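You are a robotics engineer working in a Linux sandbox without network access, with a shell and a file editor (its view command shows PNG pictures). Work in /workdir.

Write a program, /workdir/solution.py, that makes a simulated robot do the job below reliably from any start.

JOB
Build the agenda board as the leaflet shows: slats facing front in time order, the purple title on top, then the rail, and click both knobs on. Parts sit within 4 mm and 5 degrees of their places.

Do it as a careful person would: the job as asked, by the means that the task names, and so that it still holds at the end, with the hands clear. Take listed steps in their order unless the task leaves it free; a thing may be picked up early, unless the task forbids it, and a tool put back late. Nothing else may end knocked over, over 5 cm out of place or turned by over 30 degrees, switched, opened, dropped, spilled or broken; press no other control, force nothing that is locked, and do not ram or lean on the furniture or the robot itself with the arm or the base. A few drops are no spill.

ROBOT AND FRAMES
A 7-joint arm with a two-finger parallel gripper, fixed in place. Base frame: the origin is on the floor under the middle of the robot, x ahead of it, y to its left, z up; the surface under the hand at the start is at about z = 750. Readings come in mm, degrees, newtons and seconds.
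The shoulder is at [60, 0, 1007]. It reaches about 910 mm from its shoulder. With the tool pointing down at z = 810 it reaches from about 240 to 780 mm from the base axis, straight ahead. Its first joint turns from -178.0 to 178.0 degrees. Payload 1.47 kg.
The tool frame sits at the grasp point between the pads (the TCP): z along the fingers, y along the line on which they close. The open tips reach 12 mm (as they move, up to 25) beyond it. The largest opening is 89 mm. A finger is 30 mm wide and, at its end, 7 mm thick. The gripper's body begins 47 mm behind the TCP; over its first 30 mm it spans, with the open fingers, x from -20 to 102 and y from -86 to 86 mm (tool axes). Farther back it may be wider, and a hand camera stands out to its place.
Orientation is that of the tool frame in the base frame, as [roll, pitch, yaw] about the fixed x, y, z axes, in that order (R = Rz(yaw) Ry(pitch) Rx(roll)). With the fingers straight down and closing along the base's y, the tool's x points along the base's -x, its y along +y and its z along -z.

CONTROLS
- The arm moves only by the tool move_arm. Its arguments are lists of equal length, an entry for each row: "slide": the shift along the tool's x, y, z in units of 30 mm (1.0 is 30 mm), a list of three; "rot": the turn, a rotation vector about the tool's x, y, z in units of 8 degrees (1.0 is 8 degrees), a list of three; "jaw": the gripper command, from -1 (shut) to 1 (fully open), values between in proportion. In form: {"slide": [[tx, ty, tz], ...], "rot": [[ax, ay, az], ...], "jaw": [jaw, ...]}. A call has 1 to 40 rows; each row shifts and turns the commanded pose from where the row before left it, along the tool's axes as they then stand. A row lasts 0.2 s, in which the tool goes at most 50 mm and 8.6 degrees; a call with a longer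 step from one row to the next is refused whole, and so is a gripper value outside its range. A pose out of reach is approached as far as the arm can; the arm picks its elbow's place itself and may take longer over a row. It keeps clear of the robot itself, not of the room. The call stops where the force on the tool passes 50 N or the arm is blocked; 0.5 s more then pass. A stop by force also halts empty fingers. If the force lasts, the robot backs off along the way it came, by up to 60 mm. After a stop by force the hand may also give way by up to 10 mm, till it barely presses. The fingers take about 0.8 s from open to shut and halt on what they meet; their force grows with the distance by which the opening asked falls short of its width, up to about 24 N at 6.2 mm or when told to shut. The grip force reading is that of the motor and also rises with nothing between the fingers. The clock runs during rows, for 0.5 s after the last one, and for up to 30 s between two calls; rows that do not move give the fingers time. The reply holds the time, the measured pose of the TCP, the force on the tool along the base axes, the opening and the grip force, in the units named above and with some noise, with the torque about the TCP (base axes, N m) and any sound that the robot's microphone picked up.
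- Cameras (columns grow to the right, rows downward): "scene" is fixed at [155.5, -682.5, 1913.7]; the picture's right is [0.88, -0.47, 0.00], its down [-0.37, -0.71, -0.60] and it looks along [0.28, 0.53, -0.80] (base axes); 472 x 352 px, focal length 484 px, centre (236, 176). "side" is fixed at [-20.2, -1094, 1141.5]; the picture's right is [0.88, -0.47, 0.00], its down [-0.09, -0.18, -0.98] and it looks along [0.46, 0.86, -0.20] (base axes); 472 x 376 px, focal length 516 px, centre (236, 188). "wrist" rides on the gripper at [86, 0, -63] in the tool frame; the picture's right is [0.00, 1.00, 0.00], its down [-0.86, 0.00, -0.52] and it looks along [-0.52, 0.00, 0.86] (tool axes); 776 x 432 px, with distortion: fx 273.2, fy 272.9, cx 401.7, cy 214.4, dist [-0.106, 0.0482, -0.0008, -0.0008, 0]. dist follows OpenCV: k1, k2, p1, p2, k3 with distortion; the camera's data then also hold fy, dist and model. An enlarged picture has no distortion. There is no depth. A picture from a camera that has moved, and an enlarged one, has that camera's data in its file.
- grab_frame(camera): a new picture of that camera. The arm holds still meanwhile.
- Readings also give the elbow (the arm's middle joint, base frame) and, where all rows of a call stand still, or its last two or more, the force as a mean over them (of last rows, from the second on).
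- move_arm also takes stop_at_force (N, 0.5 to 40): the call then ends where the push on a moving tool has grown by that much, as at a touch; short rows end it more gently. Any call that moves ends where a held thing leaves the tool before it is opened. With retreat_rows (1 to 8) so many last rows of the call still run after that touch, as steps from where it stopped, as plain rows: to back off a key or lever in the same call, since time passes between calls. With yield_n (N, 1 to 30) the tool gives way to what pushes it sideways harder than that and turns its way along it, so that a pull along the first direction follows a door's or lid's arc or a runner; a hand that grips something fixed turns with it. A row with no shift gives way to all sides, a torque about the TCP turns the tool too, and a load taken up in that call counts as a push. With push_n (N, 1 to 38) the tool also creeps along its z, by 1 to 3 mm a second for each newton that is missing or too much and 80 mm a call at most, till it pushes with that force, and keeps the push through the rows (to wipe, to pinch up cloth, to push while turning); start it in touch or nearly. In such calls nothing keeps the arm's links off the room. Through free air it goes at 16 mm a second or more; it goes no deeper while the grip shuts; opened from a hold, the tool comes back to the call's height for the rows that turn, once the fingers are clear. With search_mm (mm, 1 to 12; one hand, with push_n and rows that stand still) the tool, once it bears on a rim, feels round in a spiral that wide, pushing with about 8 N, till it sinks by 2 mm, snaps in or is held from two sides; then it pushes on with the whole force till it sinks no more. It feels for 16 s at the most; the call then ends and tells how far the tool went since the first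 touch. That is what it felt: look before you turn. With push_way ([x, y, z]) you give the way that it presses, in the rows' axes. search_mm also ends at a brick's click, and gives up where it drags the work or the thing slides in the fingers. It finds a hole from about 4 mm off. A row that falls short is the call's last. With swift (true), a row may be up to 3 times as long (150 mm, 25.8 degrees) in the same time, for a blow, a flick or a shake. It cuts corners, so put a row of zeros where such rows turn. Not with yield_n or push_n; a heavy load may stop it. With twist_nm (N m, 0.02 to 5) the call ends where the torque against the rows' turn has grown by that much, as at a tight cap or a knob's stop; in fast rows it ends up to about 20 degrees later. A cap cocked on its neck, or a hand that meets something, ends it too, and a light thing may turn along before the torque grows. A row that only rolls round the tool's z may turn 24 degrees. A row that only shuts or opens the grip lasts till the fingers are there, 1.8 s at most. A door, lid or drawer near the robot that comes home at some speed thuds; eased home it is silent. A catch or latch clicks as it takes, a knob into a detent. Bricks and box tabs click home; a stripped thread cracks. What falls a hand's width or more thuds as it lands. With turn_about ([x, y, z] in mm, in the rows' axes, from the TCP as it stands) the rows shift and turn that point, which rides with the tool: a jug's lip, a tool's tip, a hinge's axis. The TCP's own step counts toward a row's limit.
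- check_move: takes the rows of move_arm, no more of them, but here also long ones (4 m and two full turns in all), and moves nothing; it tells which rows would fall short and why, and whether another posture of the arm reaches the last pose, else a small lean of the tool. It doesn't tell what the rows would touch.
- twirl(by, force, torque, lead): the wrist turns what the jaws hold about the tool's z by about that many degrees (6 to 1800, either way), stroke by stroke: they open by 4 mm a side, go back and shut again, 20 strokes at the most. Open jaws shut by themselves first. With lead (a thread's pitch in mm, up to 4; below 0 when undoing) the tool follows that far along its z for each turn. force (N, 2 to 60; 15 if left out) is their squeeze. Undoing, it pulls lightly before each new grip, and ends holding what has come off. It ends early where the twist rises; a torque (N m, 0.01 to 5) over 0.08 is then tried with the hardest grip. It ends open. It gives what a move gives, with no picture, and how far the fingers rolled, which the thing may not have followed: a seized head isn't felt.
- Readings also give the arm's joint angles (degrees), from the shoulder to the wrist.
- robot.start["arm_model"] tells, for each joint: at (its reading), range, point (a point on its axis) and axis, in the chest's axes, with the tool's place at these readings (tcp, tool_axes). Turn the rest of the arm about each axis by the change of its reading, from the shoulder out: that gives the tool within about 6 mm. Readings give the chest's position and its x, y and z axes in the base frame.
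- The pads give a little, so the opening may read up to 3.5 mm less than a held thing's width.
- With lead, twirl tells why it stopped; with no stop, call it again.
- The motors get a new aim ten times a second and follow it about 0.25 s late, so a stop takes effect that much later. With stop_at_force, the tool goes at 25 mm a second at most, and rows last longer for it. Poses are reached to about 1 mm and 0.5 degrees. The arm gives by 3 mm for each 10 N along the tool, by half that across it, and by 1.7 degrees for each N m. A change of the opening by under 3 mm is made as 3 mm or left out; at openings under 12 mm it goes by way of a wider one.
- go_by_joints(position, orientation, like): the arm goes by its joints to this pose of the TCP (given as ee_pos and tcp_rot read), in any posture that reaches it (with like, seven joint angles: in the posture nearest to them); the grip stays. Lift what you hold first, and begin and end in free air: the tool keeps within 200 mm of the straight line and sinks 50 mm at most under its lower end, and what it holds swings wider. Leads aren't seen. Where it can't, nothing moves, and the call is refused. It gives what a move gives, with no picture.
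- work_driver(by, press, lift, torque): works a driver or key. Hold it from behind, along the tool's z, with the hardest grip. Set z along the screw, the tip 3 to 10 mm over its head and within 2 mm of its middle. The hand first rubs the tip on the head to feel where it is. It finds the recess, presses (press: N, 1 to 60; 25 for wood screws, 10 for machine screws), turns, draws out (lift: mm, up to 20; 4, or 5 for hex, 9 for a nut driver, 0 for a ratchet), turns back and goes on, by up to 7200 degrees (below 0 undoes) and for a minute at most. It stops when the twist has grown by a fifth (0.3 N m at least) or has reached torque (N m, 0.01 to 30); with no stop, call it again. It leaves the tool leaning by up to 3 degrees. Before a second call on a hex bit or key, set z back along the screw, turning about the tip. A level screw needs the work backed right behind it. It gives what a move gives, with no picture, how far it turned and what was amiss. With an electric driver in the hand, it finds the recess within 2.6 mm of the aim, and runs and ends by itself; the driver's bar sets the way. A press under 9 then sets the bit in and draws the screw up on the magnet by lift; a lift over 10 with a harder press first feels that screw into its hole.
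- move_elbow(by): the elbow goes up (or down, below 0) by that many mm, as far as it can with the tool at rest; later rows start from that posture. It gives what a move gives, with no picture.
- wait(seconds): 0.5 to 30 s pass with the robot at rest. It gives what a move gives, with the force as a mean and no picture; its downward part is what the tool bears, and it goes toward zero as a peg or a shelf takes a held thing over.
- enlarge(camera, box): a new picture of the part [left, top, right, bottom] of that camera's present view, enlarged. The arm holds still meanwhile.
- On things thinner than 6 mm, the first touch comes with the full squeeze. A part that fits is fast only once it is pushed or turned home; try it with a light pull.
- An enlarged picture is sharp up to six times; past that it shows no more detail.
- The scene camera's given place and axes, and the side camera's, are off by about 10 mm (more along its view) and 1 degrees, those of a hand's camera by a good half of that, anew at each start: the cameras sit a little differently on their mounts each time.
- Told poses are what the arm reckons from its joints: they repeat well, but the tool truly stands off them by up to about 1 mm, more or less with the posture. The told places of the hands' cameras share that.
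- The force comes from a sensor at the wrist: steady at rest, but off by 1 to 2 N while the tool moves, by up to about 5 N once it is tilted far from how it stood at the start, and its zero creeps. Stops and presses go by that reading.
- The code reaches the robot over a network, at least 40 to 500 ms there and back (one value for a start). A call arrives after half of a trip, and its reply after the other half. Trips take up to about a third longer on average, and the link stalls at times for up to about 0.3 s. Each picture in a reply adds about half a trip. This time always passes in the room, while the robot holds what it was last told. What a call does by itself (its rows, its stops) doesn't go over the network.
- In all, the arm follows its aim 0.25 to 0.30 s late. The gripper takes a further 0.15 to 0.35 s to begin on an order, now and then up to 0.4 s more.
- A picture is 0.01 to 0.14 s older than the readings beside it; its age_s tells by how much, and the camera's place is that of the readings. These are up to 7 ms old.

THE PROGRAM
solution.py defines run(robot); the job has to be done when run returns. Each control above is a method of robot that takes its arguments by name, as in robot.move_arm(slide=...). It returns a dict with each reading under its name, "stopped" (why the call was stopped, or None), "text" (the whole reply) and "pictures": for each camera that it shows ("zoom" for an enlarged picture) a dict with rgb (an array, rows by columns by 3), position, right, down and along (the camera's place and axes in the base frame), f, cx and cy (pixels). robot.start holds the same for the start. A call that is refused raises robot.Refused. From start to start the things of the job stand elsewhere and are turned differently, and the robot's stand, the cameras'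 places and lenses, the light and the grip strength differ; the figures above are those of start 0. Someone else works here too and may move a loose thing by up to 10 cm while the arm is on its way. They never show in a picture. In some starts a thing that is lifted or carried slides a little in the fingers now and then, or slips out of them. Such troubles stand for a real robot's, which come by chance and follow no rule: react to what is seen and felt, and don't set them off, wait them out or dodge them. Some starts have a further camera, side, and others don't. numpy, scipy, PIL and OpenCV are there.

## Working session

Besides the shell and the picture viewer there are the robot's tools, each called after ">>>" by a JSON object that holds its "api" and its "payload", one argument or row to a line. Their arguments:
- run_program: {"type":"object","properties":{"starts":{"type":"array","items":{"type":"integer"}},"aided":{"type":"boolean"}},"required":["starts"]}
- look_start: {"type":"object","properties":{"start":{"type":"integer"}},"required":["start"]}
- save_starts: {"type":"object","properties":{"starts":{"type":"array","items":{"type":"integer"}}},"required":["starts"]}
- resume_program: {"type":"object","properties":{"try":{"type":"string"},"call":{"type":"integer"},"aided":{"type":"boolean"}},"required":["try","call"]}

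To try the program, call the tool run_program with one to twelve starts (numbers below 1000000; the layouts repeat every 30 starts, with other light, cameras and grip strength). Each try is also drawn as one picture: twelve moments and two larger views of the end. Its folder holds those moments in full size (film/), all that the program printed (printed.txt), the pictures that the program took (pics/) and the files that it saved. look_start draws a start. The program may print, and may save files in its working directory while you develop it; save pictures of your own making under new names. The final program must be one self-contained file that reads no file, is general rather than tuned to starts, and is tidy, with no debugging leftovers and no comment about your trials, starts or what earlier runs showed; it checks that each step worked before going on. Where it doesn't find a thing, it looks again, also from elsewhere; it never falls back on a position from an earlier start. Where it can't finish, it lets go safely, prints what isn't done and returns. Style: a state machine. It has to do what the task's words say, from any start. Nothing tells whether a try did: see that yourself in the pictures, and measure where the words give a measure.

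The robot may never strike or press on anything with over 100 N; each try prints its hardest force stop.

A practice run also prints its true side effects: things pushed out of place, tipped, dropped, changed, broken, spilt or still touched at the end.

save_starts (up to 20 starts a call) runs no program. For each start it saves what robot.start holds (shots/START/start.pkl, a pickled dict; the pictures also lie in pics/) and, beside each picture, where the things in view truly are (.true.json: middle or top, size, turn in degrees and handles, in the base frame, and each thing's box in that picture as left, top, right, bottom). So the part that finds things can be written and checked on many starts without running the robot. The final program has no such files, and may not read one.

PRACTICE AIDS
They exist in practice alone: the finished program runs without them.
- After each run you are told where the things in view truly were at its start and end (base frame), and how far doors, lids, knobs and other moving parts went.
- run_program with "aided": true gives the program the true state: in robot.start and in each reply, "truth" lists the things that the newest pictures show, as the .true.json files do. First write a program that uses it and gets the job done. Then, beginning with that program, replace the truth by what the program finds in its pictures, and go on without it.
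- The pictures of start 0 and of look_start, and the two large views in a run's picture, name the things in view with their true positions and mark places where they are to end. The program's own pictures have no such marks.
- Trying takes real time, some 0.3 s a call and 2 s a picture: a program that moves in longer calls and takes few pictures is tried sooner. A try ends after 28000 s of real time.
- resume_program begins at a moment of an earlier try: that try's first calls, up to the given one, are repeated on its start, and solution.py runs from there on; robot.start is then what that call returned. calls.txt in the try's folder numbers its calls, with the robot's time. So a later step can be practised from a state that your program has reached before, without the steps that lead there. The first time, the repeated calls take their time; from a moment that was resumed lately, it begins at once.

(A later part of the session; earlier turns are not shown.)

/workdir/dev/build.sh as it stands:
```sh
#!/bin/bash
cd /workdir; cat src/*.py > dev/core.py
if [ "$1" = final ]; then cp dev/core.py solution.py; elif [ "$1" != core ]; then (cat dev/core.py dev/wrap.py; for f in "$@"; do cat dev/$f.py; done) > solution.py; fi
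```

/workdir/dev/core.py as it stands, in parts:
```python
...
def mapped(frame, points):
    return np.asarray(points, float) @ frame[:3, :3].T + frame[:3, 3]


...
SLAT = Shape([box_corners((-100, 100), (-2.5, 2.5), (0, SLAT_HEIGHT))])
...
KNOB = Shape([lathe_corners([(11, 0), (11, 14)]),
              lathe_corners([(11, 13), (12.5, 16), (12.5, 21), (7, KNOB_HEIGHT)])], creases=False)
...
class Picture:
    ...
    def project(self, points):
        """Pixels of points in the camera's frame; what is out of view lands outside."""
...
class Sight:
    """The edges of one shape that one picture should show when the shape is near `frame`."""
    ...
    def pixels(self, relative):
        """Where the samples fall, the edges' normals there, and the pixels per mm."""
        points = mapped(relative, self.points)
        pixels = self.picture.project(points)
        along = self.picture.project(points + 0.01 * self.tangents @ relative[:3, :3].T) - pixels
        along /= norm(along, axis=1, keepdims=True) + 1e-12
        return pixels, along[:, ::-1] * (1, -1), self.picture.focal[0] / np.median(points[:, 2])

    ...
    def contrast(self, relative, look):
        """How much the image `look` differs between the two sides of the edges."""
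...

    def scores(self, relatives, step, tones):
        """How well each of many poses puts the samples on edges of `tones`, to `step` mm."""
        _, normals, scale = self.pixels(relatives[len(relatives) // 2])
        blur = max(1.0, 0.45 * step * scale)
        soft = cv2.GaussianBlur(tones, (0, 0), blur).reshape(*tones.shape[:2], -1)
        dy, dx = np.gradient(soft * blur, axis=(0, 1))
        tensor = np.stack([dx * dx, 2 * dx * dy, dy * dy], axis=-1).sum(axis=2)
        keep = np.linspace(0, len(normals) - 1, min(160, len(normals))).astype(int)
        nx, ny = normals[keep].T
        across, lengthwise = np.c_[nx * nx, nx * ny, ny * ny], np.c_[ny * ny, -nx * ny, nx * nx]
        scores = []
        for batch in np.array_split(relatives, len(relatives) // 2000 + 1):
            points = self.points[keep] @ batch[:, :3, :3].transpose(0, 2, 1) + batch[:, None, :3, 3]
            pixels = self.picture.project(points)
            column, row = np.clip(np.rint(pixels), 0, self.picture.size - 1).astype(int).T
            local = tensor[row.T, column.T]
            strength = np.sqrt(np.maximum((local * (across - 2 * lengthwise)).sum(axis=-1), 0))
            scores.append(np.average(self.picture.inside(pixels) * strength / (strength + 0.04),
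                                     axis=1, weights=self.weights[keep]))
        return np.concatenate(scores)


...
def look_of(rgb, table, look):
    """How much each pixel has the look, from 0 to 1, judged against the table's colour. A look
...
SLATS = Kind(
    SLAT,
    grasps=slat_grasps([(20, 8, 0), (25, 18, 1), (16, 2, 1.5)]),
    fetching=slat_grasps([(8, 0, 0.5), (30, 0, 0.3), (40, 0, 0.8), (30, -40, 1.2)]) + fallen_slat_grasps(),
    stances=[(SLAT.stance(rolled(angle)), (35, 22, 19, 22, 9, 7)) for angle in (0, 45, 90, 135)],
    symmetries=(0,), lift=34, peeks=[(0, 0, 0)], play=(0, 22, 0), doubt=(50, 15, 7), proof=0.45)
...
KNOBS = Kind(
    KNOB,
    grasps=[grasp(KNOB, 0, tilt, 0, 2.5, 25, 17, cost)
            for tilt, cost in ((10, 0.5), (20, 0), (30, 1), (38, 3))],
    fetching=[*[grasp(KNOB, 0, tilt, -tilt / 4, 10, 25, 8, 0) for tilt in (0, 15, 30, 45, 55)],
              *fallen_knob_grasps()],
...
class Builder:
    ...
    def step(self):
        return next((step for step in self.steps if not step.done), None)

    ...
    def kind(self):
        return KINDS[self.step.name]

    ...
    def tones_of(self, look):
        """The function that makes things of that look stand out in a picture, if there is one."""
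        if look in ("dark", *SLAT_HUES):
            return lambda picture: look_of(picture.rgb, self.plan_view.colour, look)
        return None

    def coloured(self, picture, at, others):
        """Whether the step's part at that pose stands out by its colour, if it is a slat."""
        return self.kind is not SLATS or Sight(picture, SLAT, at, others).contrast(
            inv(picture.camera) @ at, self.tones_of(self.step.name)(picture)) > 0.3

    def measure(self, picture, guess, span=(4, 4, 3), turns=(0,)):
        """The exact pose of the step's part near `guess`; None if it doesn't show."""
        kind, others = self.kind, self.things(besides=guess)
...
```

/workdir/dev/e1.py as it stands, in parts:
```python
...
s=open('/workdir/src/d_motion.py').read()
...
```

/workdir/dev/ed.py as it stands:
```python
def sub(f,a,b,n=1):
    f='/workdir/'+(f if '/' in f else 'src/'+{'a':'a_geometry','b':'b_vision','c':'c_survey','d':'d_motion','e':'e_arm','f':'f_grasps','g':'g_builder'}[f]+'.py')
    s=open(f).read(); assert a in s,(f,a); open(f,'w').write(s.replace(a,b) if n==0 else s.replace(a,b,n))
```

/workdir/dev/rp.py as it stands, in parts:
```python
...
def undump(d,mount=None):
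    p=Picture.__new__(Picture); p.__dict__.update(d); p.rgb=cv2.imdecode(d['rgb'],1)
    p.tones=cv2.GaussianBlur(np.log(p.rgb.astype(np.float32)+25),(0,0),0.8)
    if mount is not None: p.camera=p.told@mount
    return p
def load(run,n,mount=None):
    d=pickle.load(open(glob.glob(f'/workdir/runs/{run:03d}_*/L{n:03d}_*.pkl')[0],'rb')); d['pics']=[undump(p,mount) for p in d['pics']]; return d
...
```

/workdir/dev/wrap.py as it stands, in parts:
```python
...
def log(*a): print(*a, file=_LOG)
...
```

View /workdir/tmp/a.png

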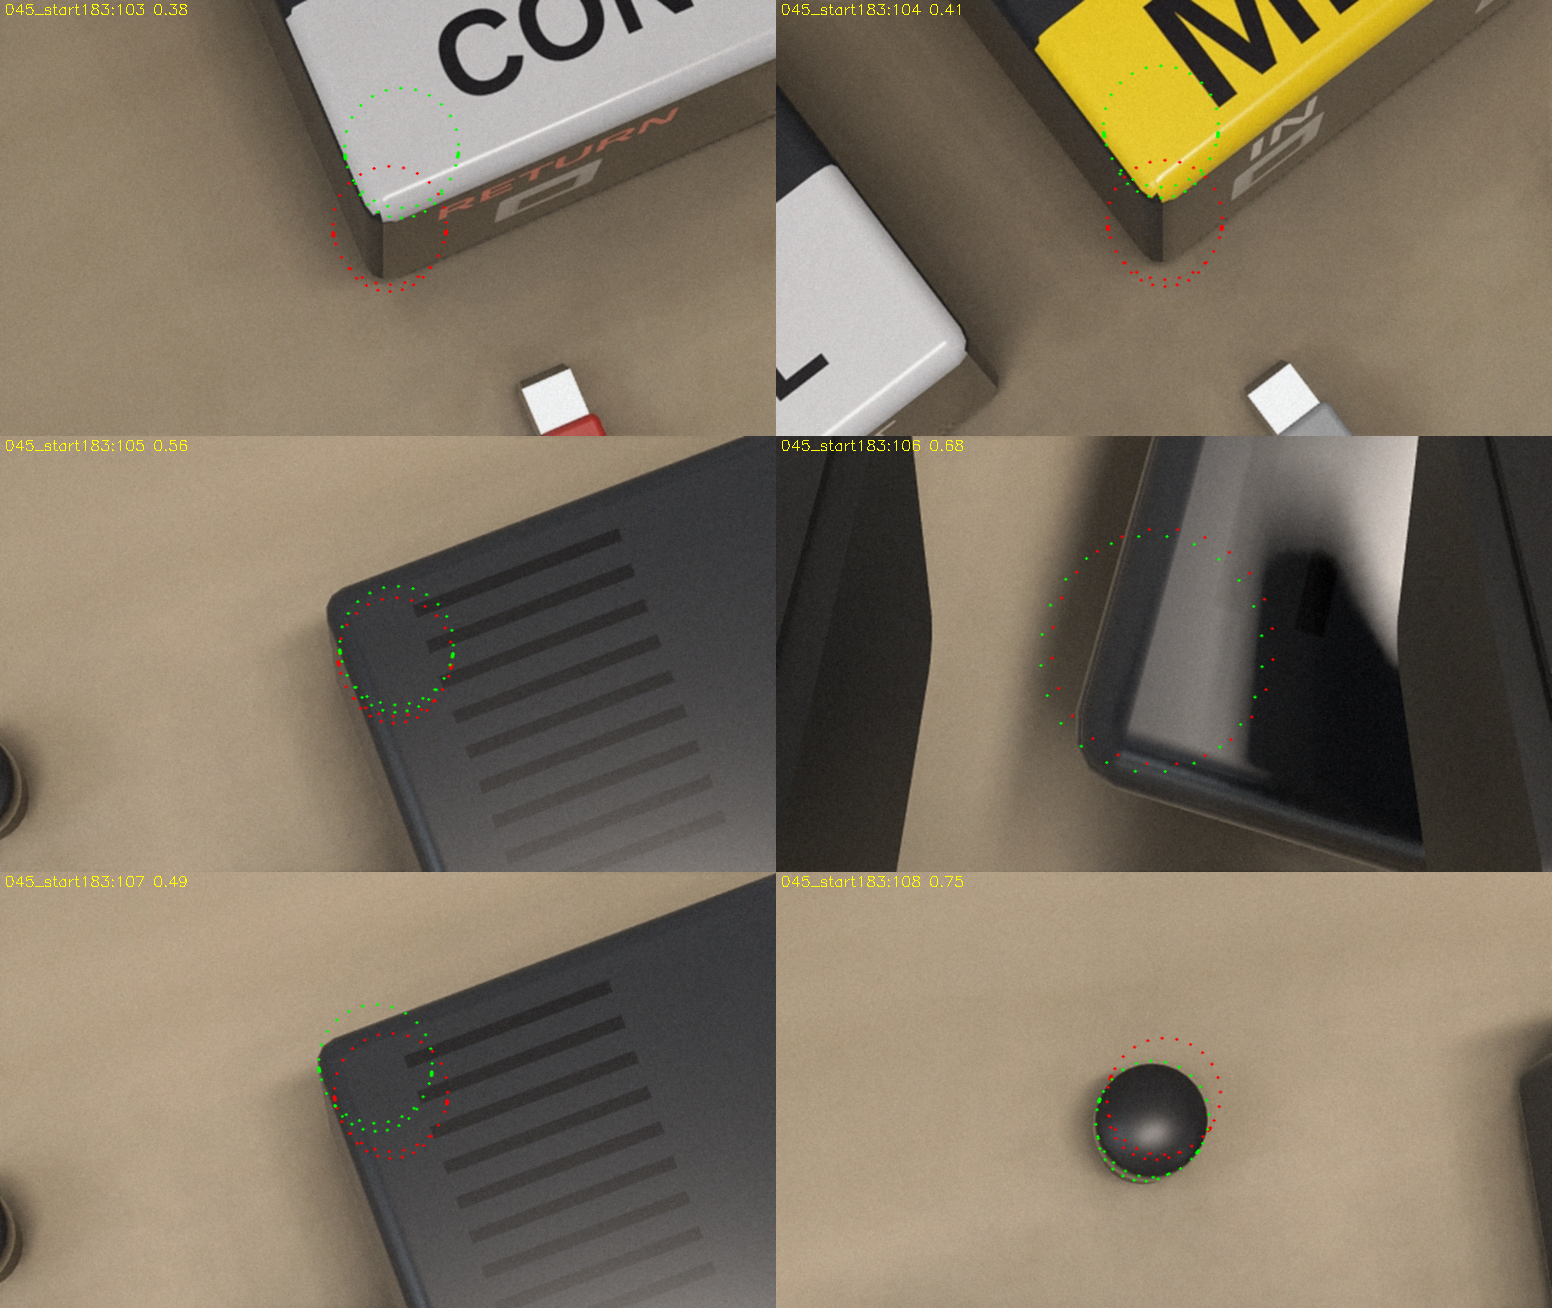

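```bash
cd /workdir/dev; ./build.sh core; cat rp.py; cat > kc.py <<'EOF'
# contrast of stored knob fits
from rp import *
import core,sys,re
rows=[]
for run in sorted(glob.glob('/workdir/runs/0*')):
    if int(run.split('/')[-1][:3])<int(sys.argv[1]): continue
    try: txt=open(run+'/log.txt').read().split('\n')
    except FileNotFoundError: continue
    st=''
    for l in txt:
        if l.startswith('=='): st=l.split()[1]
        m=re.match(r'  (L\d+)_KNOB sup ([\d.]+)',l)
        if m and st in('FIND','PICK','CHECK') and float(m[2])>0.5:
            try: d=pickle.load(open(f'{run}/{m[1]}_KNOB.pkl','rb'))
            except Exception: continue
            if len(d['pics'])!=1: continue
            p=undump(d['pics'][0]); s=core.Sight(p,core.KNOB,d['at'],d['others'])
            rel=np.linalg.inv(p.camera)@d['at']
            c=s.contrast(rel,core.look_of(p.rgb,d['white'],'black'))
            t=s.contrast(rel,p.tones.mean(axis=2))
            rows.append((run.split('/')[-1],int(m[1][1:]),st,float(m[2]),c,t,d['at'][2,3],d['at'][2,2]))
pickle.dump(rows,open('../tmp/kc.pkl','wb'))
print(len(rows))
EOF
timeout 550 python3 kc.py 30
```

```text
from core import *
import pickle,glob,time
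np.set_printoptions(precision=2,suppress=True,linewidth=200)
def undump(d,mount=None):
    p=Picture.__new__(Picture); p.__dict__.update(d); p.rgb=cv2.imdecode(d['rgb'],1)
    p.tones=cv2.GaussianBlur(np.log(p.rgb.astype(np.float32)+25),(0,0),0.8)
    if mount is not None: p.camera=p.told@mount
    return p
def load(run,n,mount=None):
    d=pickle.load(open(glob.glob(f'/workdir/runs/{run:03d}_*/L{n:03d}_*.pkl')[0],'rb')); d['pics']=[undump(p,mount) for p in d['pics']]; return d
def fmt(T): return f'{T[:3,3]} r{Rotation.from_matrix(T[:3,:3]).as_euler("xyz",degrees=True)}'
def overlay(pic, shape, frames, others=()):
    im = pic.rgb[:, :, ::-1].copy()
    for fr, col in frames:
        s = Sight(pic, shape, fr, others)
        for u, v in pic.project(mapped(inv(pic.camera) @ fr, s.points)) if len(s.points) else ():
            cv2.circle(im, (int(u * 16), int(v * 16)), 14, col, -1, cv2.LINE_AA, 4)
    return im
520
```

```bash
cd /workdir/dev; python3 - <<'EOF'
import pickle,numpy as np
r=pickle.load(open('../tmp/kc.pkl','rb'))
for st in('FIND','PICK','CHECK'):
    x=[a for a in r if a[2]==st]
    print(st,len(x),'sup',np.percentile([a[3] for a in x],[0,2,5,50]).round(2),'black',np.percentile([a[4] for a in x],[0,2,5,10,50]).round(2),'tone',np.percentile([a[5] for a in x],[0,2,5,10,50]).round(2))
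    for a in sorted(x,key=lambda a:a[4])[:12]: print('  ',a[0],a[1],*[round(v,2) for v in a[3:]])
EOF
```

```text
FIND 240 sup [0.51 0.51 0.52 0.75] black [0.07 0.19 0.31 0.39 0.83] tone [0.14 0.23 0.28 0.38 0.66]
   042_start154 707 0.51 0.07 0.25 776.12 -0.82
   044_start171 110 0.51 0.07 0.18 750.02 1.0
   042_start154 191 0.69 0.14 0.23 774.03 -0.82
   042_start154 1395 0.52 0.15 0.18 772.66 -0.82
   042_start154 162 0.55 0.18 0.25 776.63 -1.0
   035_start140 127 0.66 0.19 0.2 750.0 1.0
   042_start154 1852 0.51 0.21 0.26 777.17 -0.82
   042_start154 1336 0.56 0.22 0.27 773.28 -1.0
   042_start154 1260 0.57 0.25 0.25 760.94 0.14
   042_start154 1263 0.68 0.27 0.27 776.31 -0.82
   042_start154 1576 0.52 0.28 0.38 773.79 -0.82
   042_start154 1911 0.64 0.29 0.28 775.46 -0.82
PICK 141 sup [0.68 0.74 0.78 0.83] black [0.16 0.26 0.33 0.46 0.68] tone [0.3  0.34 0.36 0.4  0.51]
   035_start146 92 0.89 0.16 0.34 749.53 1.0
   045_start183 94 0.9 0.23 0.34 750.09 1.0
   045_start183 109 0.81 0.26 0.36 749.58 1.0
   035_start146 103 0.83 0.26 0.3 749.63 1.0
   042_start153 110 0.84 0.27 0.41 749.12 1.0
   035_start148 152 0.79 0.27 0.4 749.89 1.0
   044_start175 370 0.86 0.3 0.42 749.23 1.0
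   035_start148 140 0.85 0.33 0.41 750.47 1.0
   042_start152 112 0.8 0.34 0.44 749.81 1.0
   030_start119 140 0.83 0.34 0.33 749.98 1.0
   030_start119 127 0.81 0.37 0.35 750.42 1.0
   044_start178 143 0.84 0.38 0.41 750.36 1.0
CHECK 139 sup [0.69 0.78 0.79 0.87] black [0.04 0.31 0.42 0.49 0.8 ] tone [0.39 0.51 0.61 0.66 0.81]
   042_start152 110 0.88 0.04 0.63 963.48 1.0
   042_start152 120 0.83 0.04 0.67 963.56 1.0
   035_start140 126 0.86 0.25 0.79 963.59 1.0
   044_start170 106 0.84 0.33 0.79 963.57 1.0
   044_start170 119 0.89 0.35 0.78 963.53 1.0
   030_start130 116 0.88 0.4 0.85 963.1 1.0
   035_start140 142 0.87 0.4 0.86 963.83 1.0
   045_start184 119 0.94 0.42 0.69 962.83 1.0
   042_start157 112 0.84 0.43 0.78 963.57 1.0
   044_start173 599 0.91 0.45 0.53 962.89 1.0
   045_start182 104 0.88 0.46 0.75 962.86 1.0
   030_start136 128 0.9 0.47 0.76 962.83 1.0
```

```bash
cd /workdir/dev; cat > kc.py <<'EOF'
# contrast of stored knob fits
from rp import *
import core,sys,re
from scipy.ndimage import map_coordinates
rows=[]
for run in sorted(glob.glob('/workdir/runs/0*')):
    if int(run.split('/')[-1][:3])<int(sys.argv[1]): continue
    try: txt=open(run+'/log.txt').read().split('\n')
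    except FileNotFoundError: continue
    st=''
    for l in txt:
        if l.startswith('=='): st=l.split()[1]
        m=re.match(r'  (L\d+)_KNOB sup ([\d.]+)',l)
        if m and st in('FIND','PICK','CHECK') and float(m[2])>0.3:
            try: d=pickle.load(open(f'{run}/{m[1]}_KNOB.pkl','rb'))
            except Exception: continue
            if len(d['pics'])!=1: continue
            p=undump(d['pics'][0]); s=core.Sight(p,core.KNOB,d['at'],d['others'])
            if len(s.points)<12: continue
            rel=np.linalg.inv(p.camera)@d['at']
            px=s.pixels(rel)[0]; mid=p.project(mapped(rel,core.KNOB.middle))
            g=p.tones.mean(axis=2)
            ins,out=[map_coordinates(g,(mid+k*(px-mid)).T[::-1],order=1,mode='nearest') for k in (0.75,1.35)]
            dd=out-ins
            rows.append((run.split('/')[-1],int(m[1][1:]),st,float(m[2]),(dd>0.1).mean(),np.median(dd),np.percentile(dd,25),d['at'][2,3],d['at'][2,2],d['span'][0]))
pickle.dump(rows,open('../tmp/kc.pkl','wb'))
print(len(rows))
EOF
timeout 550 python3 kc.py 22;  python3 - <<'EOF'
import pickle,numpy as np
r=pickle.load(open('../tmp/kc.pkl','rb'))
import cv2
im=np.full((900,1500,3),255,np.uint8)
for k,col in enumerate((4,5,6)):
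    ox=500*k
    lo,hi={4:(0,1),5:(-.5,1.5),6:(-.8,1.2)}[col]
    for v in np.arange(0.3,1.01,0.1): cv2.line(im,(ox+int((v-.3)/.7*480)+10,0),(ox+int((v-.3)/.7*480)+10,899),(220,220,220)); cv2.putText(im,f'{v:.1f}',(ox+int((v-.3)/.7*480),895),0,.4,(0,0,0))
    for v in np.arange(lo,hi+.01,.1): y=int(870-(v-lo)/(hi-lo)*850); cv2.line(im,(ox,y),(ox+490,y),(235,235,235)); cv2.putText(im,f'{v:.1f}',(ox,y),0,.4,(0,0,0))
    for a in r:
        c={'FIND':(0,0,255) if a[9]>5 else (0,180,255),'PICK':(0,160,0),'CHECK':(255,0,0)}[a[2]]
        cv2.circle(im,(ox+int((a[3]-.3)/.7*480)+10,int(870-(a[col]-lo)/(hi-lo)*850)),2,c,-1)
cv2.imwrite('../tmp/a.png',im)
EOF
```

```text
1073
```

View /workdir/tmp/a.png

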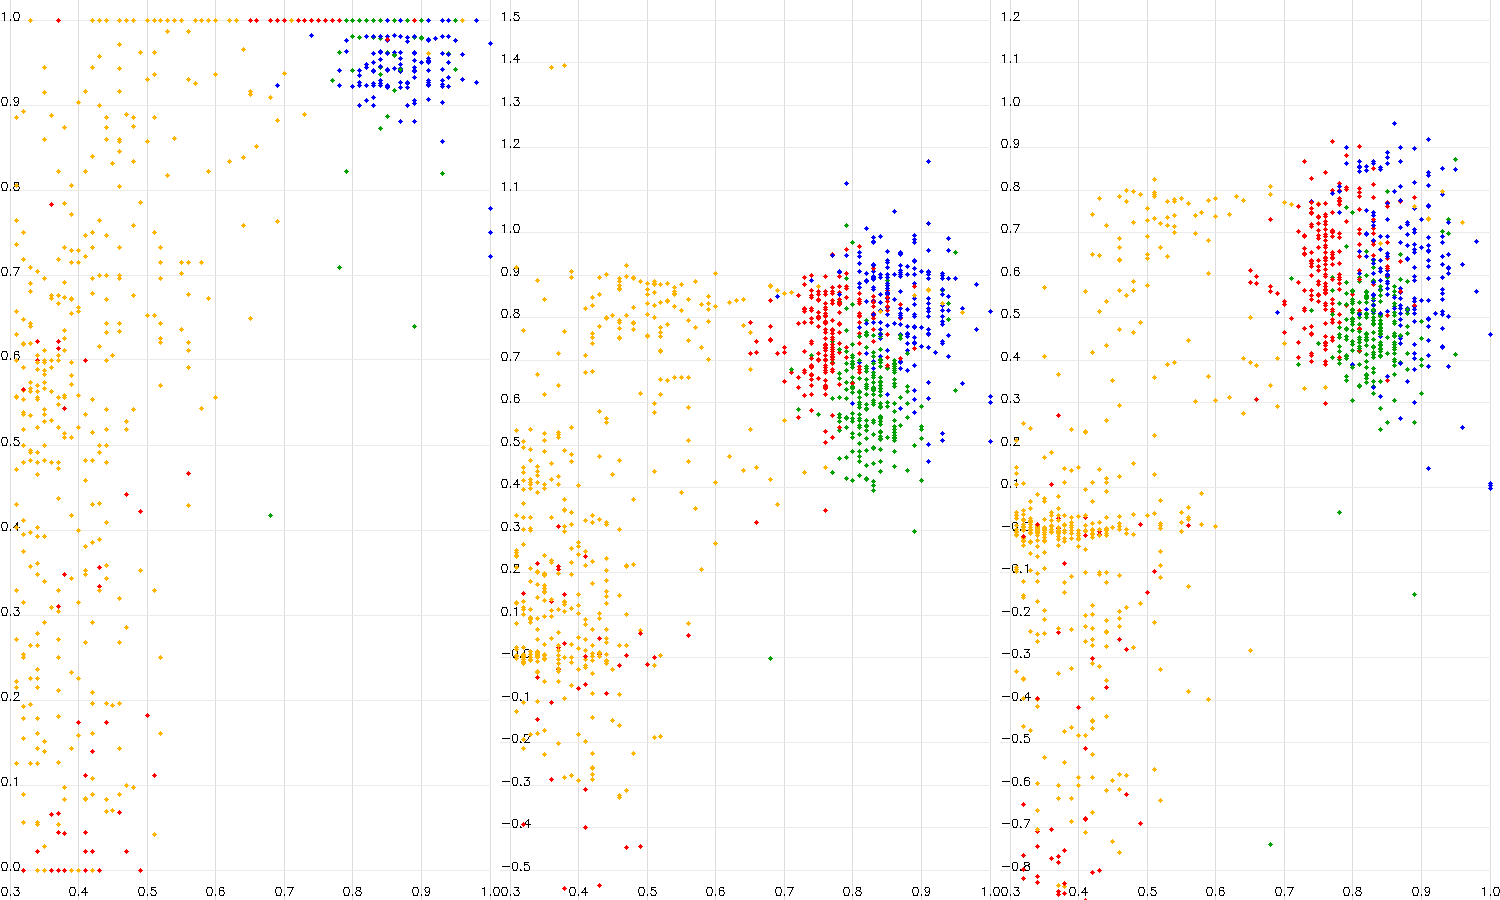

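```bash
cd /workdir/dev; cat > e_tmp.py <<'EOF'
from ed import sub
sub('b', '''    def scores(self, relatives, step, tones):
''', '''    def darkness(self, relative, middle):
        """By how much a round shape with that middle is darker than most of what lies around it."""
        if len(self.points) < 12:
            return 0.0
        pixels, centre = self.pixels(relative)[0], self.picture.project(mapped(relative, middle))
        inside, outside = [map_coordinates(self.picture.tones.mean(axis=2),
                                           (centre + share * (pixels - centre)).T[::-1],
                                           order=1, mode="nearest") for share in (0.75, 1.35)]
        return np.median(outside - inside)

    def scores(self, relatives, step, tones):
''')
sub('g', '''    def coloured(self, picture, at, others):
        """Whether the step's part at that pose stands out by its colour, if it is a slat."""
        return self.kind is not SLATS or Sight(picture, SLAT, at, others).contrast(
            inv(picture.camera) @ at, self.tones_of(self.step.name)(picture)) > 0.3
''', '''    def coloured(self, picture, at, others):
        """Whether the step's part at that pose stands out by its colour, if it is a slat or a knob."""
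        sight, relative = Sight(picture, self.kind.shape, at, others), inv(picture.camera) @ at
        if self.kind is SLATS:
            return sight.contrast(relative, self.tones_of(self.step.name)(picture)) > 0.3
        return self.kind is not KNOBS or sight.darkness(relative, KNOB.middle) > 0.15
''')
EOF
python3 e_tmp.py; rm e_tmp.py; ./build.sh core; python3 - <<'EOF'
import pickle,numpy as np
r=pickle.load(open('../tmp/kc.pkl','rb'))
for a in r:
    if a[3]>0.55 and a[5]<0.33: print(a[0],a[1],a[2],*[round(float(v),2) for v in a[3:]])
EOF
cat dry.sh; ls exp*.py; cat exp3.py | head -70
```

```text
035_start140 127 FIND 0.66 1.0 0.32 0.31 750.0 1.0 22.0
035_start146 92 PICK 0.89 0.98 0.3 0.25 749.53 1.0 4.0
042_start154 1336 FIND 0.56 0.43 0.08 -0.13 773.28 -1.0 1.0
042_start160 152 FIND 0.58 0.54 0.21 0.01 760.13 0.14 1.0
042_start160 188 FIND 0.6 0.56 0.27 0.01 775.36 -0.82 1.0
045_start183 105 FIND 0.56 0.47 0.05 0.01 750.0 1.0 22.0
045_start183 106 PICK 0.68 0.42 -0.0 -0.74 749.95 1.0 4.0
#!/bin/bash
# dry.sh what seed : both cores, only lines with a drag or a trouble
(timeout 560 python t21.py $1 $2 0 2 > /tmp/o1 2>&1 &  timeout 560 python t21.py $1 $2 1 2 > /tmp/o2 2>&1; wait)
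echo "$1: $(cat /tmp/o1 /tmp/o2 | wc -l) cases, $(cat /tmp/o1 /tmp/o2 | grep -c 'Not done') failed, $(cat /tmp/o1 /tmp/o2 | grep -c 'drag') dragged"
cat /tmp/o1 /tmp/o2 | grep -E "${3:-!|Error}" | sed -E 's/ l0.0 sp[0-9]+//g; s/ +/ /g; s/\[ /[/g; s/\. / /g; s/\.\]/]/g; s/ [0-9.]+s / /g' | cut -c1-${4:-260}
exp1.py
exp2.py
exp3.py
exp4.py
exp5.py

# ======================= dev experiment: repeated drops (mode by plinth position) =======================
_X = dict(n=0, rng=None, other=None, t=None)
def _drop(self, tool, opening):
    self.travel(within_reach(tool))
    a = self.arm; side = toward(_X['rng'].uniform(0, 360)) * _X['rng'].uniform(0, _X['speed'])
    if self.kind is not KNOBS: side[:] = 0
    rows = np.array([pose(k * side) @ a.aim for k in (1, 2, 3)])
    steps = inv(np.array([a.aim, *rows[:-1]])) @ rows
    a._note(a.robot.move_arm(slide=(steps[:, :3, 3] / 30).tolist(), rot=[[0, 0, 0]] * 3, jaw=[2 * (a.width + opening) / FULL_OPENING - 1] * 3))
    a.aim = rows[-1]; a.follow([a.aim] * 4); a.follow([a.aim] * 4)
    _X['n'] += 1; log('DROPPED', _X['n'], self.step.name, _fmt(a.tool @ self.held))
    self.setbacks, self.failures = 0, []
    raise Trouble("injected drop")
_carry = Builder.carry
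def _carry2(self):
    if _X['rng'] is None: _X.update(rng=np.random.default_rng(int(abs(self.plinth[0, 3] * 1000))), speed=0, seen=set())
    rng, i = _X['rng'], self.steps.index(self.step)
    if i in _X['seen'] or self.step.name not in ('teal', 'yellow', 'red', 'rail'): return _carry(self)
    _X['seen'].add(i)
    place = self.placing(self.move.grasp)[0]
    at = self.plinth @ level(rng.uniform(-60, 60), rng.choice((-1, 1)) * rng.uniform(15, 100), POST_TOP + 35, rng.normal(0, 15)) @ level(yaw=bearing((inv(self.plinth) @ place)[:3, 0]))
    _drop(self, at @ inv(self.held), 10)
Builder.carry = _carry2
_finish = Builder.finish
def _finish2(self):
    st = self.step
    if st is not None and self.held is None and st.name in SLAT_HUES:
        log('OUTCOME failed', st.name); print('failed', st.name)
        rest = [s for s in self.steps if not s.done and s.name in SLAT_HUES]
        for s, seat in zip(rest[1:], [s.seat for s in rest]): s.seat = seat
        self.steps.remove(st); self.setbacks, self.troubled, self.failures = 0, None, []
        self.arm.rise_to(1040)
        return State.FIND
    return _finish(self)
Builder.finish = _finish2
_ls = leaflet_steps
def leaflet_steps(p): return _ls(p)[:10]
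```

```bash
cd /workdir/dev; for f in exp2 exp4 exp5; do echo "## $f"; cat $f.py; done | cut -c1-220
```

```text
## exp2

# ======================= dev experiment: repeated drops (mode by plinth position) =======================
_X = dict(n=0, rng=None, other=None, t=None)
def _drop(self, tool, opening):
    self.travel(within_reach(tool))
    a = self.arm; side = toward(_X['rng'].uniform(0, 360)) * _X['rng'].uniform(0, _X['speed'])
    if self.kind is not KNOBS: side[:] = 0
    rows = np.array([pose(k * side) @ a.aim for k in (1, 2, 3)])
    steps = inv(np.array([a.aim, *rows[:-1]])) @ rows
    a._note(a.robot.move_arm(slide=(steps[:, :3, 3] / 30).tolist(), rot=[[0, 0, 0]] * 3, jaw=[2 * (a.width + opening) / FULL_OPENING - 1] * 3))
    a.aim = rows[-1]; a.follow([a.aim] * 4); a.follow([a.aim] * 4)
    _X['n'] += 1; log('DROPPED', _X['n'], self.step.name, _fmt(a.tool @ self.held))
    self.setbacks, self.failures = 0, []
    raise Trouble("injected drop")
_carry = Builder.carry
_ls = leaflet_steps
def leaflet_steps(p):
    s = _ls(p); return s[10:11] + s[:10]
def _carry2(self):
    if _X['rng'] is None: _X.update(rng=np.random.default_rng(int(abs(self.plinth[0, 3] * 1000))), speed=25, other=self.leads['knob'][0][:2, 3])
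    log('OUTCOME ok', _X['n']); rng = _X['rng']
    if _X['n'] >= 5: return State.FINISH
    for _ in range(2000):
        p = np.array([rng.uniform(420, 640), rng.uniform(-300, 200), TABLE + rng.uniform(90, 250)])
        if self.plan_view.clearance(p[None])[0] > 55: break
    _drop(self, aimed(p, azimuth(p) + rng.uniform(-60, 60), rng.uniform(-15, 55)), 12)
Builder.carry = _carry2
_find = Builder.find
def _find2(self):
    if _X['other'] is not None: self.leads['knob'][:] = [a for a in self.leads['knob'] if norm(a[:2, 3] - _X['other']) > 25]
    return _find(self)
Builder.find = _find2
## exp4

# ======================= dev experiment: slats topple on the rack =======================
_X = dict(rng=None, seen=set())
_carry = Builder.carry
def _carry2(self):
    if _X['rng'] is None: _X['rng'] = np.random.default_rng(int(abs(self.plinth[0, 3] * 1000)))
    rng, i, a = _X['rng'], self.steps.index(self.step), self.arm
    if i in _X['seen'] or self.step.name not in ('blue', 'teal', 'green'):
        if i in _X['seen']: log('OUTCOME ok', self.step.name)
        return _carry(self)
    _X['seen'].add(i)
    side = rng.choice((-1, 1)) if self.step.name == 'blue' else (1 if self.step.name == 'green' else -1) * rng.choice((1, 1, 1, -1))
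    src = self.move.source
    side *= np.sign(src[:3, 1] @ toward(azimuth(src[:3, 3])))
    at = src @ level(rng.normal(0, 3), side * rng.uniform(4, 8), 16) @ rolled(-side * 22)
    goal = at @ inv(self.held)
    if spare_reach(goal[None]) < 0: at = src @ level(0, side * 7, 22); goal = at @ inv(self.held)
    a.slide(goal, step=5); a.set_opening(22); a.follow([a.aim] * 4); a.rise_to(a.aim[2, 3] + 30); a.set_opening(0)
    log('DROPPED', self.step.name, _fmt(at)); self.setbacks, self.failures = 0, []
    raise Trouble("injected drop")
Builder.carry = _carry2
_finish = Builder.finish
def _finish2(self):
    st = self.step
    if st is not None and self.held is None and st.name in ('blue', 'teal', 'green'):
        log('OUTCOME failed', st.name); print('failed', st.name)
    return _finish(self)
Builder.finish = _finish2
_ns = Builder.next_step
def _ns2(self):
    r = _ns(self)
    return State.FINISH if self.step.name == 'yellow' else r
Builder.next_step = _ns2
_ss = Builder.standing_slats
def _ss2(self, pictures):
    r = _ss(self, pictures); log('  NEIGHBOURS', len(r), 'of', sum(1 for n in SLAT_HUES if self.needed(n)) - 1); return r
Builder.standing_slats = _ss2
_bd = Builder.best_drag
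def _bd2(self, at):
    t, s = _bd(self, at)
    log('  DRAG', None if t is None else ((inv(self.kind.shape.centre(at)) @ s @ self.kind.shape.centre(at))[:3, 3].round(), _fmt(t))); return t, s
Builder.best_drag = _bd2
## exp5


def run(robot):
    global _B
    proxy = _Proxy(robot)
    proxy.start = dict(robot.start); proxy.start['pictures'] = robot.grab_frame(camera='wrist')['pictures']
    _B = b = Builder(proxy); arm = b.arm
    arm.opening = 0 if arm.width < 6 else arm.width
    print('start', arm.joints.round(), arm.tool[:3, 3], arm.flipped)
    arm.rise_to(1050)
    for k in range(2):
        try: b.untwist()
        except Trouble as e: print(e)
    print('end', arm.joints.round(), arm.tool[:3, 3], arm.width)
    print(open('log.txt').read())
```

View /workdir/runs/045_start188/film.png

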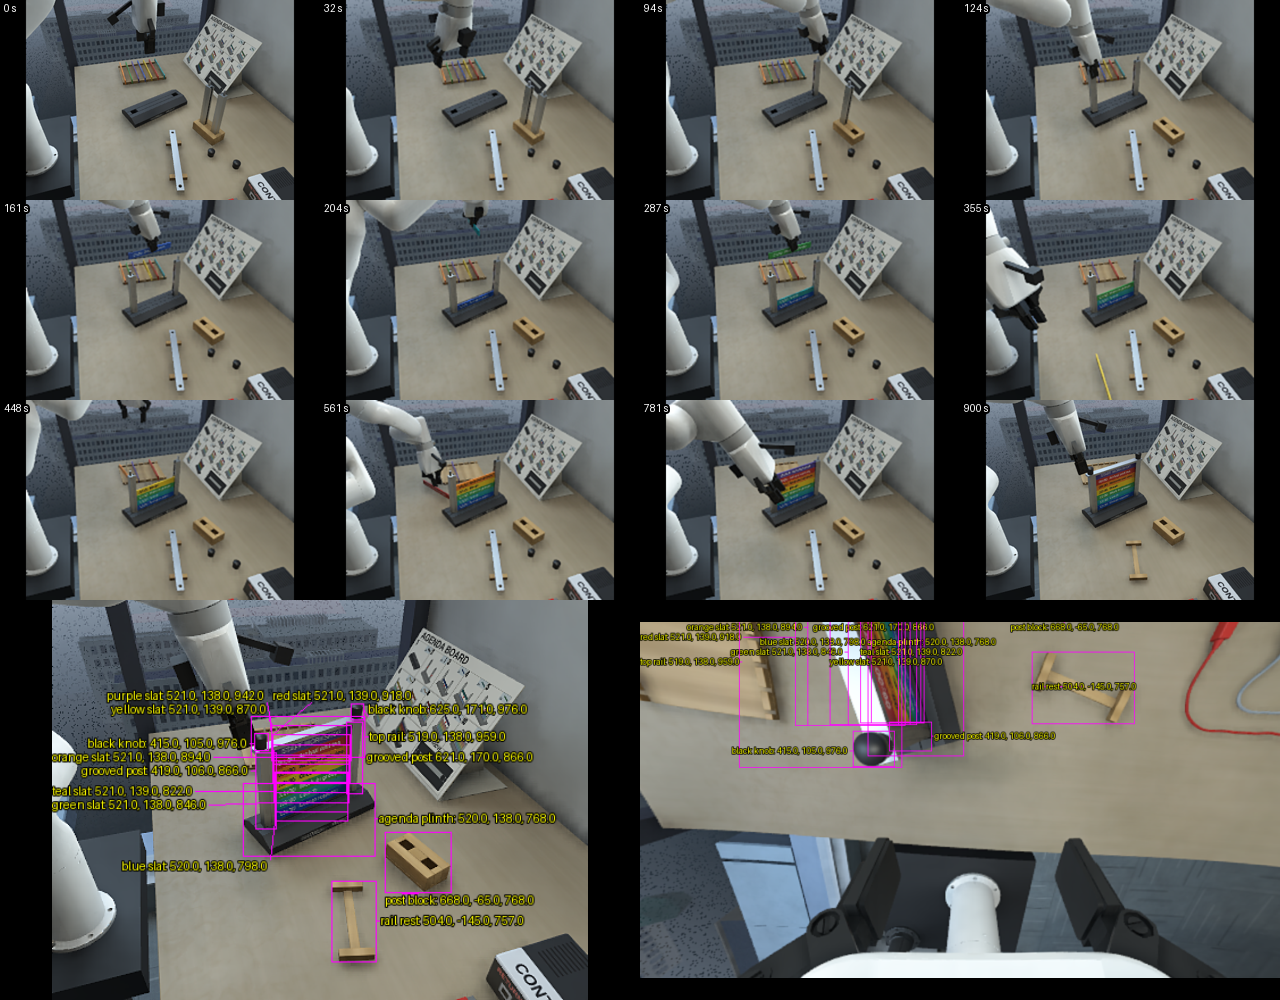

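```bash
cd /workdir; dev/build.sh exp2
```

```text
(no output)
```

>>> {"api": "run_program", "payload": {
  "starts": [183,140,146,152]
}}

```text
start 183: the program ran to its end; ended at 937 s after 333 calls; force stops 0; side effects: none; picture: runs/046_start183/film.png
truly, at the start (base frame, mm): agenda plinth middle [555.0, 265.0, 768.0], turned -22.0 degrees; grooved post middle [687.0, 45.0, 864.0], turned -94.0 degrees; grooved post middle [683.0, -15.0, 864.0], turned 86.0 degrees; blue slat middle [496.0, 510.0, 768.0], turned -104.0 degrees; teal slat middle [595.0, 486.0, 768.0], turned -104.0 degrees; green slat middle [430.0, 526.0, 768.0], turned -104.0 degrees; yellow slat middle [529.0, 502.0, 768.0], turned -104.0 degrees; orange slat middle [397.0, 534.0, 768.0], turned -104.0 degrees; red slat middle [562.0, 494.0, 768.0], turned -104.0 degrees; purple slat middle [463.0, 518.0, 768.0], turned -104.0 degrees; top rail middle [534.0, -62.0, 768.0], turned -115.0 degrees; black knob middle [705.0, -117.0, 763.0], turned -83.0 degrees; black knob middle [786.0, -171.0, 763.0], turned 67.0 degrees; rail rest middle [534.0, -62.0, 757.0], turned -115.0 degrees
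truly, at the end (base frame, mm): agenda plinth middle [555.0, 265.0, 768.0], turned -22.0 degrees; grooved post middle [687.0, 45.0, 864.0], turned -94.0 degrees; grooved post middle [683.0, -15.0, 864.0], turned 86.0 degrees; blue slat middle [496.0, 510.0, 768.0], turned -104.0 degrees; teal slat middle [595.0, 486.0, 768.0], turned -104.0 degrees; green slat middle [430.0, 526.0, 768.0], turned -104.0 degrees; yellow slat middle [529.0, 502.0, 768.0], turned -104.0 degrees; orange slat middle [397.0, 534.0, 768.0], turned -104.0 degrees; red slat middle [562.0, 494.0, 768.0], turned -104.0 degrees; purple slat middle [463.0, 518.0, 768.0], turned -104.0 degrees; top rail middle [535.0, -63.0, 768.0], turned -116.0 degrees; black knob middle [419.0, 159.0, 763.0], turned -3.0 degrees; black knob middle [786.0, -171.0, 763.0], turned 67.0 degrees; rail rest middle [534.0, -62.0, 757.0], turned -115.0 degrees; post block middle [685.0, 15.0, 768.0], turned -94.0 degrees
PICK: the knob is no longer there
FIND: the knob was not found
CARRY: injected drop
CARRY: injected drop
CARRY: injected drop
CARRY: injected drop
CARRY: injected drop
Not done: knob, post, post, blue, teal, green, yellow, orange, red, purple, rail

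start 140: the program ran to its end; ended at 1431 s after 434 calls; force stops 0; side effects: none; picture: runs/046_start140/film.png
truly, at the start (base frame, mm): agenda plinth middle [619.0, 56.0, 768.0], turned 1.0 degrees; grooved post middle [691.0, -67.0, 864.0], turned -87.0 degrees; grooved post middle [695.0, -126.0, 864.0], turned 93.0 degrees; blue slat middle [642.0, 275.0, 768.0], turned -109.0 degrees; teal slat middle [738.0, 242.0, 768.0], turned -109.0 degrees; green slat middle [578.0, 298.0, 768.0], turned -109.0 degrees; yellow slat middle [674.0, 264.0, 768.0], turned -109.0 degrees; orange slat middle [546.0, 309.0, 768.0], turned -109.0 degrees; red slat middle [706.0, 253.0, 768.0], turned -109.0 degrees; purple slat middle [610.0, 287.0, 768.0], turned -109.0 degrees; top rail middle [545.0, -191.0, 768.0], turned -96.0 degrees; black knob middle [765.0, -96.0, 763.0], turned 53.0 degrees; black knob middle [732.0, -249.0, 763.0], turned 62.0 degrees; slat rack middle [642.0, 275.0, 757.0], turned -109.0 degrees
truly, at the end (base frame, mm): agenda plinth middle [619.0, 56.0, 768.0], turned 1.0 degrees; grooved post middle [691.0, -67.0, 864.0], turned -87.0 degrees; grooved post middle [695.0, -126.0, 864.0], turned 93.0 degrees; blue slat middle [642.0, 275.0, 768.0], turned -109.0 degrees; teal slat middle [738.0, 242.0, 768.0], turned -109.0 degrees; green slat middle [578.0, 298.0, 768.0], turned -109.0 degrees; yellow slat middle [674.0, 264.0, 768.0], turned -109.0 degrees; orange slat middle [546.0, 309.0, 768.0], turned -109.0 degrees; red slat middle [706.0, 253.0, 768.0], turned -109.0 degrees; purple slat middle [610.0, 287.0, 768.0], turned -109.0 degrees; top rail middle [546.0, -192.0, 768.0], turned -97.0 degrees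; black knob middle [765.0, -96.0, 763.0], turned 53.0 degrees; black knob middle [455.0, 331.0, 763.0], turned 172.0 degrees; slat rack middle [642.0, 275.0, 757.0], turned -109.0 degrees
CARRY: injected drop
PICK: the knob is no longer there
FIND: the knob was not found
CARRY: injected drop
CARRY: injected drop
PICK: the knob is no longer there
FIND: the knob was not found
CARRY: injected drop
CARRY: injected drop
Not done: knob, post, post, blue, teal, green, yellow, orange, red, purple, rail

start 146: the program ran to its end; ended at 1008 s after 394 calls; force stops 0; side effects: ag block tipped; picture: runs/046_start146/film.png
truly, at the start (base frame, mm): agenda plinth middle [566.0, 76.0, 768.0], turned 151.0 degrees; grooved post middle [648.0, -136.0, 864.0], turned -113.0 degrees; grooved post middle [625.0, -191.0, 864.0], turned 67.0 degrees; blue slat middle [562.0, 329.0, 768.0], turned -79.0 degrees; teal slat middle [662.0, 349.0, 768.0], turned -79.0 degrees; green slat middle [495.0, 316.0, 768.0], turned -79.0 degrees; yellow slat middle [595.0, 336.0, 768.0], turned -79.0 degrees; orange slat middle [462.0, 309.0, 768.0], turned -79.0 degrees; red slat middle [629.0, 342.0, 768.0], turned -79.0 degrees; purple slat middle [529.0, 322.0, 768.0], turned -79.0 degrees; top rail middle [419.0, -217.0, 768.0], turned -73.0 degrees; black knob middle [773.0, -251.0, 763.0], turned 106.0 degrees; black knob middle [561.0, -303.0, 763.0], turned 89.0 degrees; slat rack middle [562.0, 329.0, 757.0], turned -79.0 degrees
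truly, at the end (base frame, mm): agenda plinth middle [566.0, 76.0, 768.0], turned 151.0 degrees; grooved post middle [525.0, -51.0, 769.0], turned -102.0 degrees; grooved post middle [513.0, -104.0, 769.0], turned 74.0 degrees; blue slat middle [562.0, 329.0, 768.0], turned -79.0 degrees; teal slat middle [662.0, 349.0, 768.0], turned -79.0 degrees; green slat middle [495.0, 320.0, 768.0], turned -78.0 degrees; yellow slat middle [595.0, 336.0, 768.0], turned -79.0 degrees; orange slat middle [462.0, 309.0, 768.0], turned -79.0 degrees; red slat middle [629.0, 342.0, 768.0], turned -79.0 degrees; purple slat middle [528.0, 325.0, 768.0], turned -79.0 degrees; top rail middle [419.0, -217.0, 768.0], turned -73.0 degrees; black knob middle [559.0, -84.0, 763.0], turned 105.0 degrees; black knob middle [561.0, -303.0, 763.0], turned 89.0 degrees; post block middle [613.0, -102.0, 781.0], turned -102.0 degrees; rail rest middle [419.0, -217.0, 757.0], turned -73.0 degrees
CARRY: injected drop
CARRY: injected drop
CARRY: injected drop
CARRY: injected drop
PICK: the hand did not get to the knob
PICK: the hand did not get to the knob
PICK: the hand did not get to the knob
CARRY: injected drop
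SET_DOWN: the knob can't be set down there
SET_DOWN: the knob can't be set down there
SET_DOWN: the knob can't be set down there
SET_DOWN: the knob can't be set down there
SET_DOWN: the knob can't be set down there
SET_DOWN: the knob can't be set down there
SET_DOWN: the knob can't be set down there
SET_DOWN: the knob can't be set down there
SET_DOWN: the knob can't be set down there
SET_DOWN: the knob can't be set down there
SET_DOWN: the knob can't be set down there
SET_DOWN: the knob can't be set down there
Not done: knob, post, post, blue, teal, green, yellow, orange, red, purple, rail

start 152: the program ran to its end; ended at 1218 s after 398 calls; force stops 0; side effects: none; picture: runs/046_start152/film.png
truly, at the start (base frame, mm): agenda plinth middle [621.0, 288.0, 768.0], turned -177.0 degrees; grooved post middle [661.0, 163.0, 864.0], turned -54.0 degrees; grooved post middle [696.0, 115.0, 864.0], turned 126.0 degrees; blue slat middle [473.0, 511.0, 768.0], turned -113.0 degrees; teal slat middle [566.0, 471.0, 768.0], turned -113.0 degrees; green slat middle [410.0, 538.0, 768.0], turned -113.0 degrees; yellow slat middle [504.0, 497.0, 768.0], turned -113.0 degrees; orange slat middle [379.0, 551.0, 768.0], turned -113.0 degrees; red slat middle [535.0, 484.0, 768.0], turned -113.0 degrees; purple slat middle [441.0, 524.0, 768.0], turned -113.0 degrees; top rail middle [576.0, 19.0, 768.0], turned -90.0 degrees; black knob middle [682.0, 9.0, 763.0], turned 89.0 degrees; black knob middle [735.0, -103.0, 763.0], turned -110.0 degrees; rail rest middle [576.0, 19.0, 757.0], turned -90.0 degrees; red plug middle [598.0, -185.0, 756.0], turned -90.0 degrees; short grey lead middle [520.0, -320.0, 753.0]
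truly, at the end (base frame, mm): agenda plinth middle [621.0, 288.0, 768.0], turned -177.0 degrees; grooved post middle [661.0, 163.0, 864.0], turned -54.0 degrees; grooved post middle [696.0, 115.0, 864.0], turned 126.0 degrees; blue slat middle [473.0, 511.0, 768.0], turned -113.0 degrees; teal slat middle [566.0, 471.0, 768.0], turned -113.0 degrees; green slat middle [410.0, 538.0, 768.0], turned -113.0 degrees; yellow slat middle [504.0, 497.0, 768.0], turned -113.0 degrees; orange slat middle [379.0, 551.0, 768.0], turned -113.0 degrees; red slat middle [535.0, 484.0, 768.0], turned -113.0 degrees; purple slat middle [441.0, 524.0, 768.0], turned -113.0 degrees; top rail middle [576.0, 19.0, 768.0], turned -90.0 degrees; black knob middle [682.0, 9.0, 763.0], turned 89.0 degrees; black knob middle [498.0, 121.0, 763.0], turned -84.0 degrees; rail rest middle [576.0, 19.0, 757.0], turned -90.0 degrees; post block middle [679.0, 139.0, 768.0], turned -54.0 degrees; red plug middle [598.0, -185.0, 756.0], turned -90.0 degrees
CARRY: injected drop
CARRY: injected drop
PICK: the fingers missed the knob
PICK: the fingers missed the knob
PICK: the fingers missed the knob
PICK: the fingers missed the knob
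CARRY: injected drop
CARRY: injected drop
CARRY: injected drop
Not done: knob, post, post, blue, teal, green, yellow, orange, red, purple, rail
```

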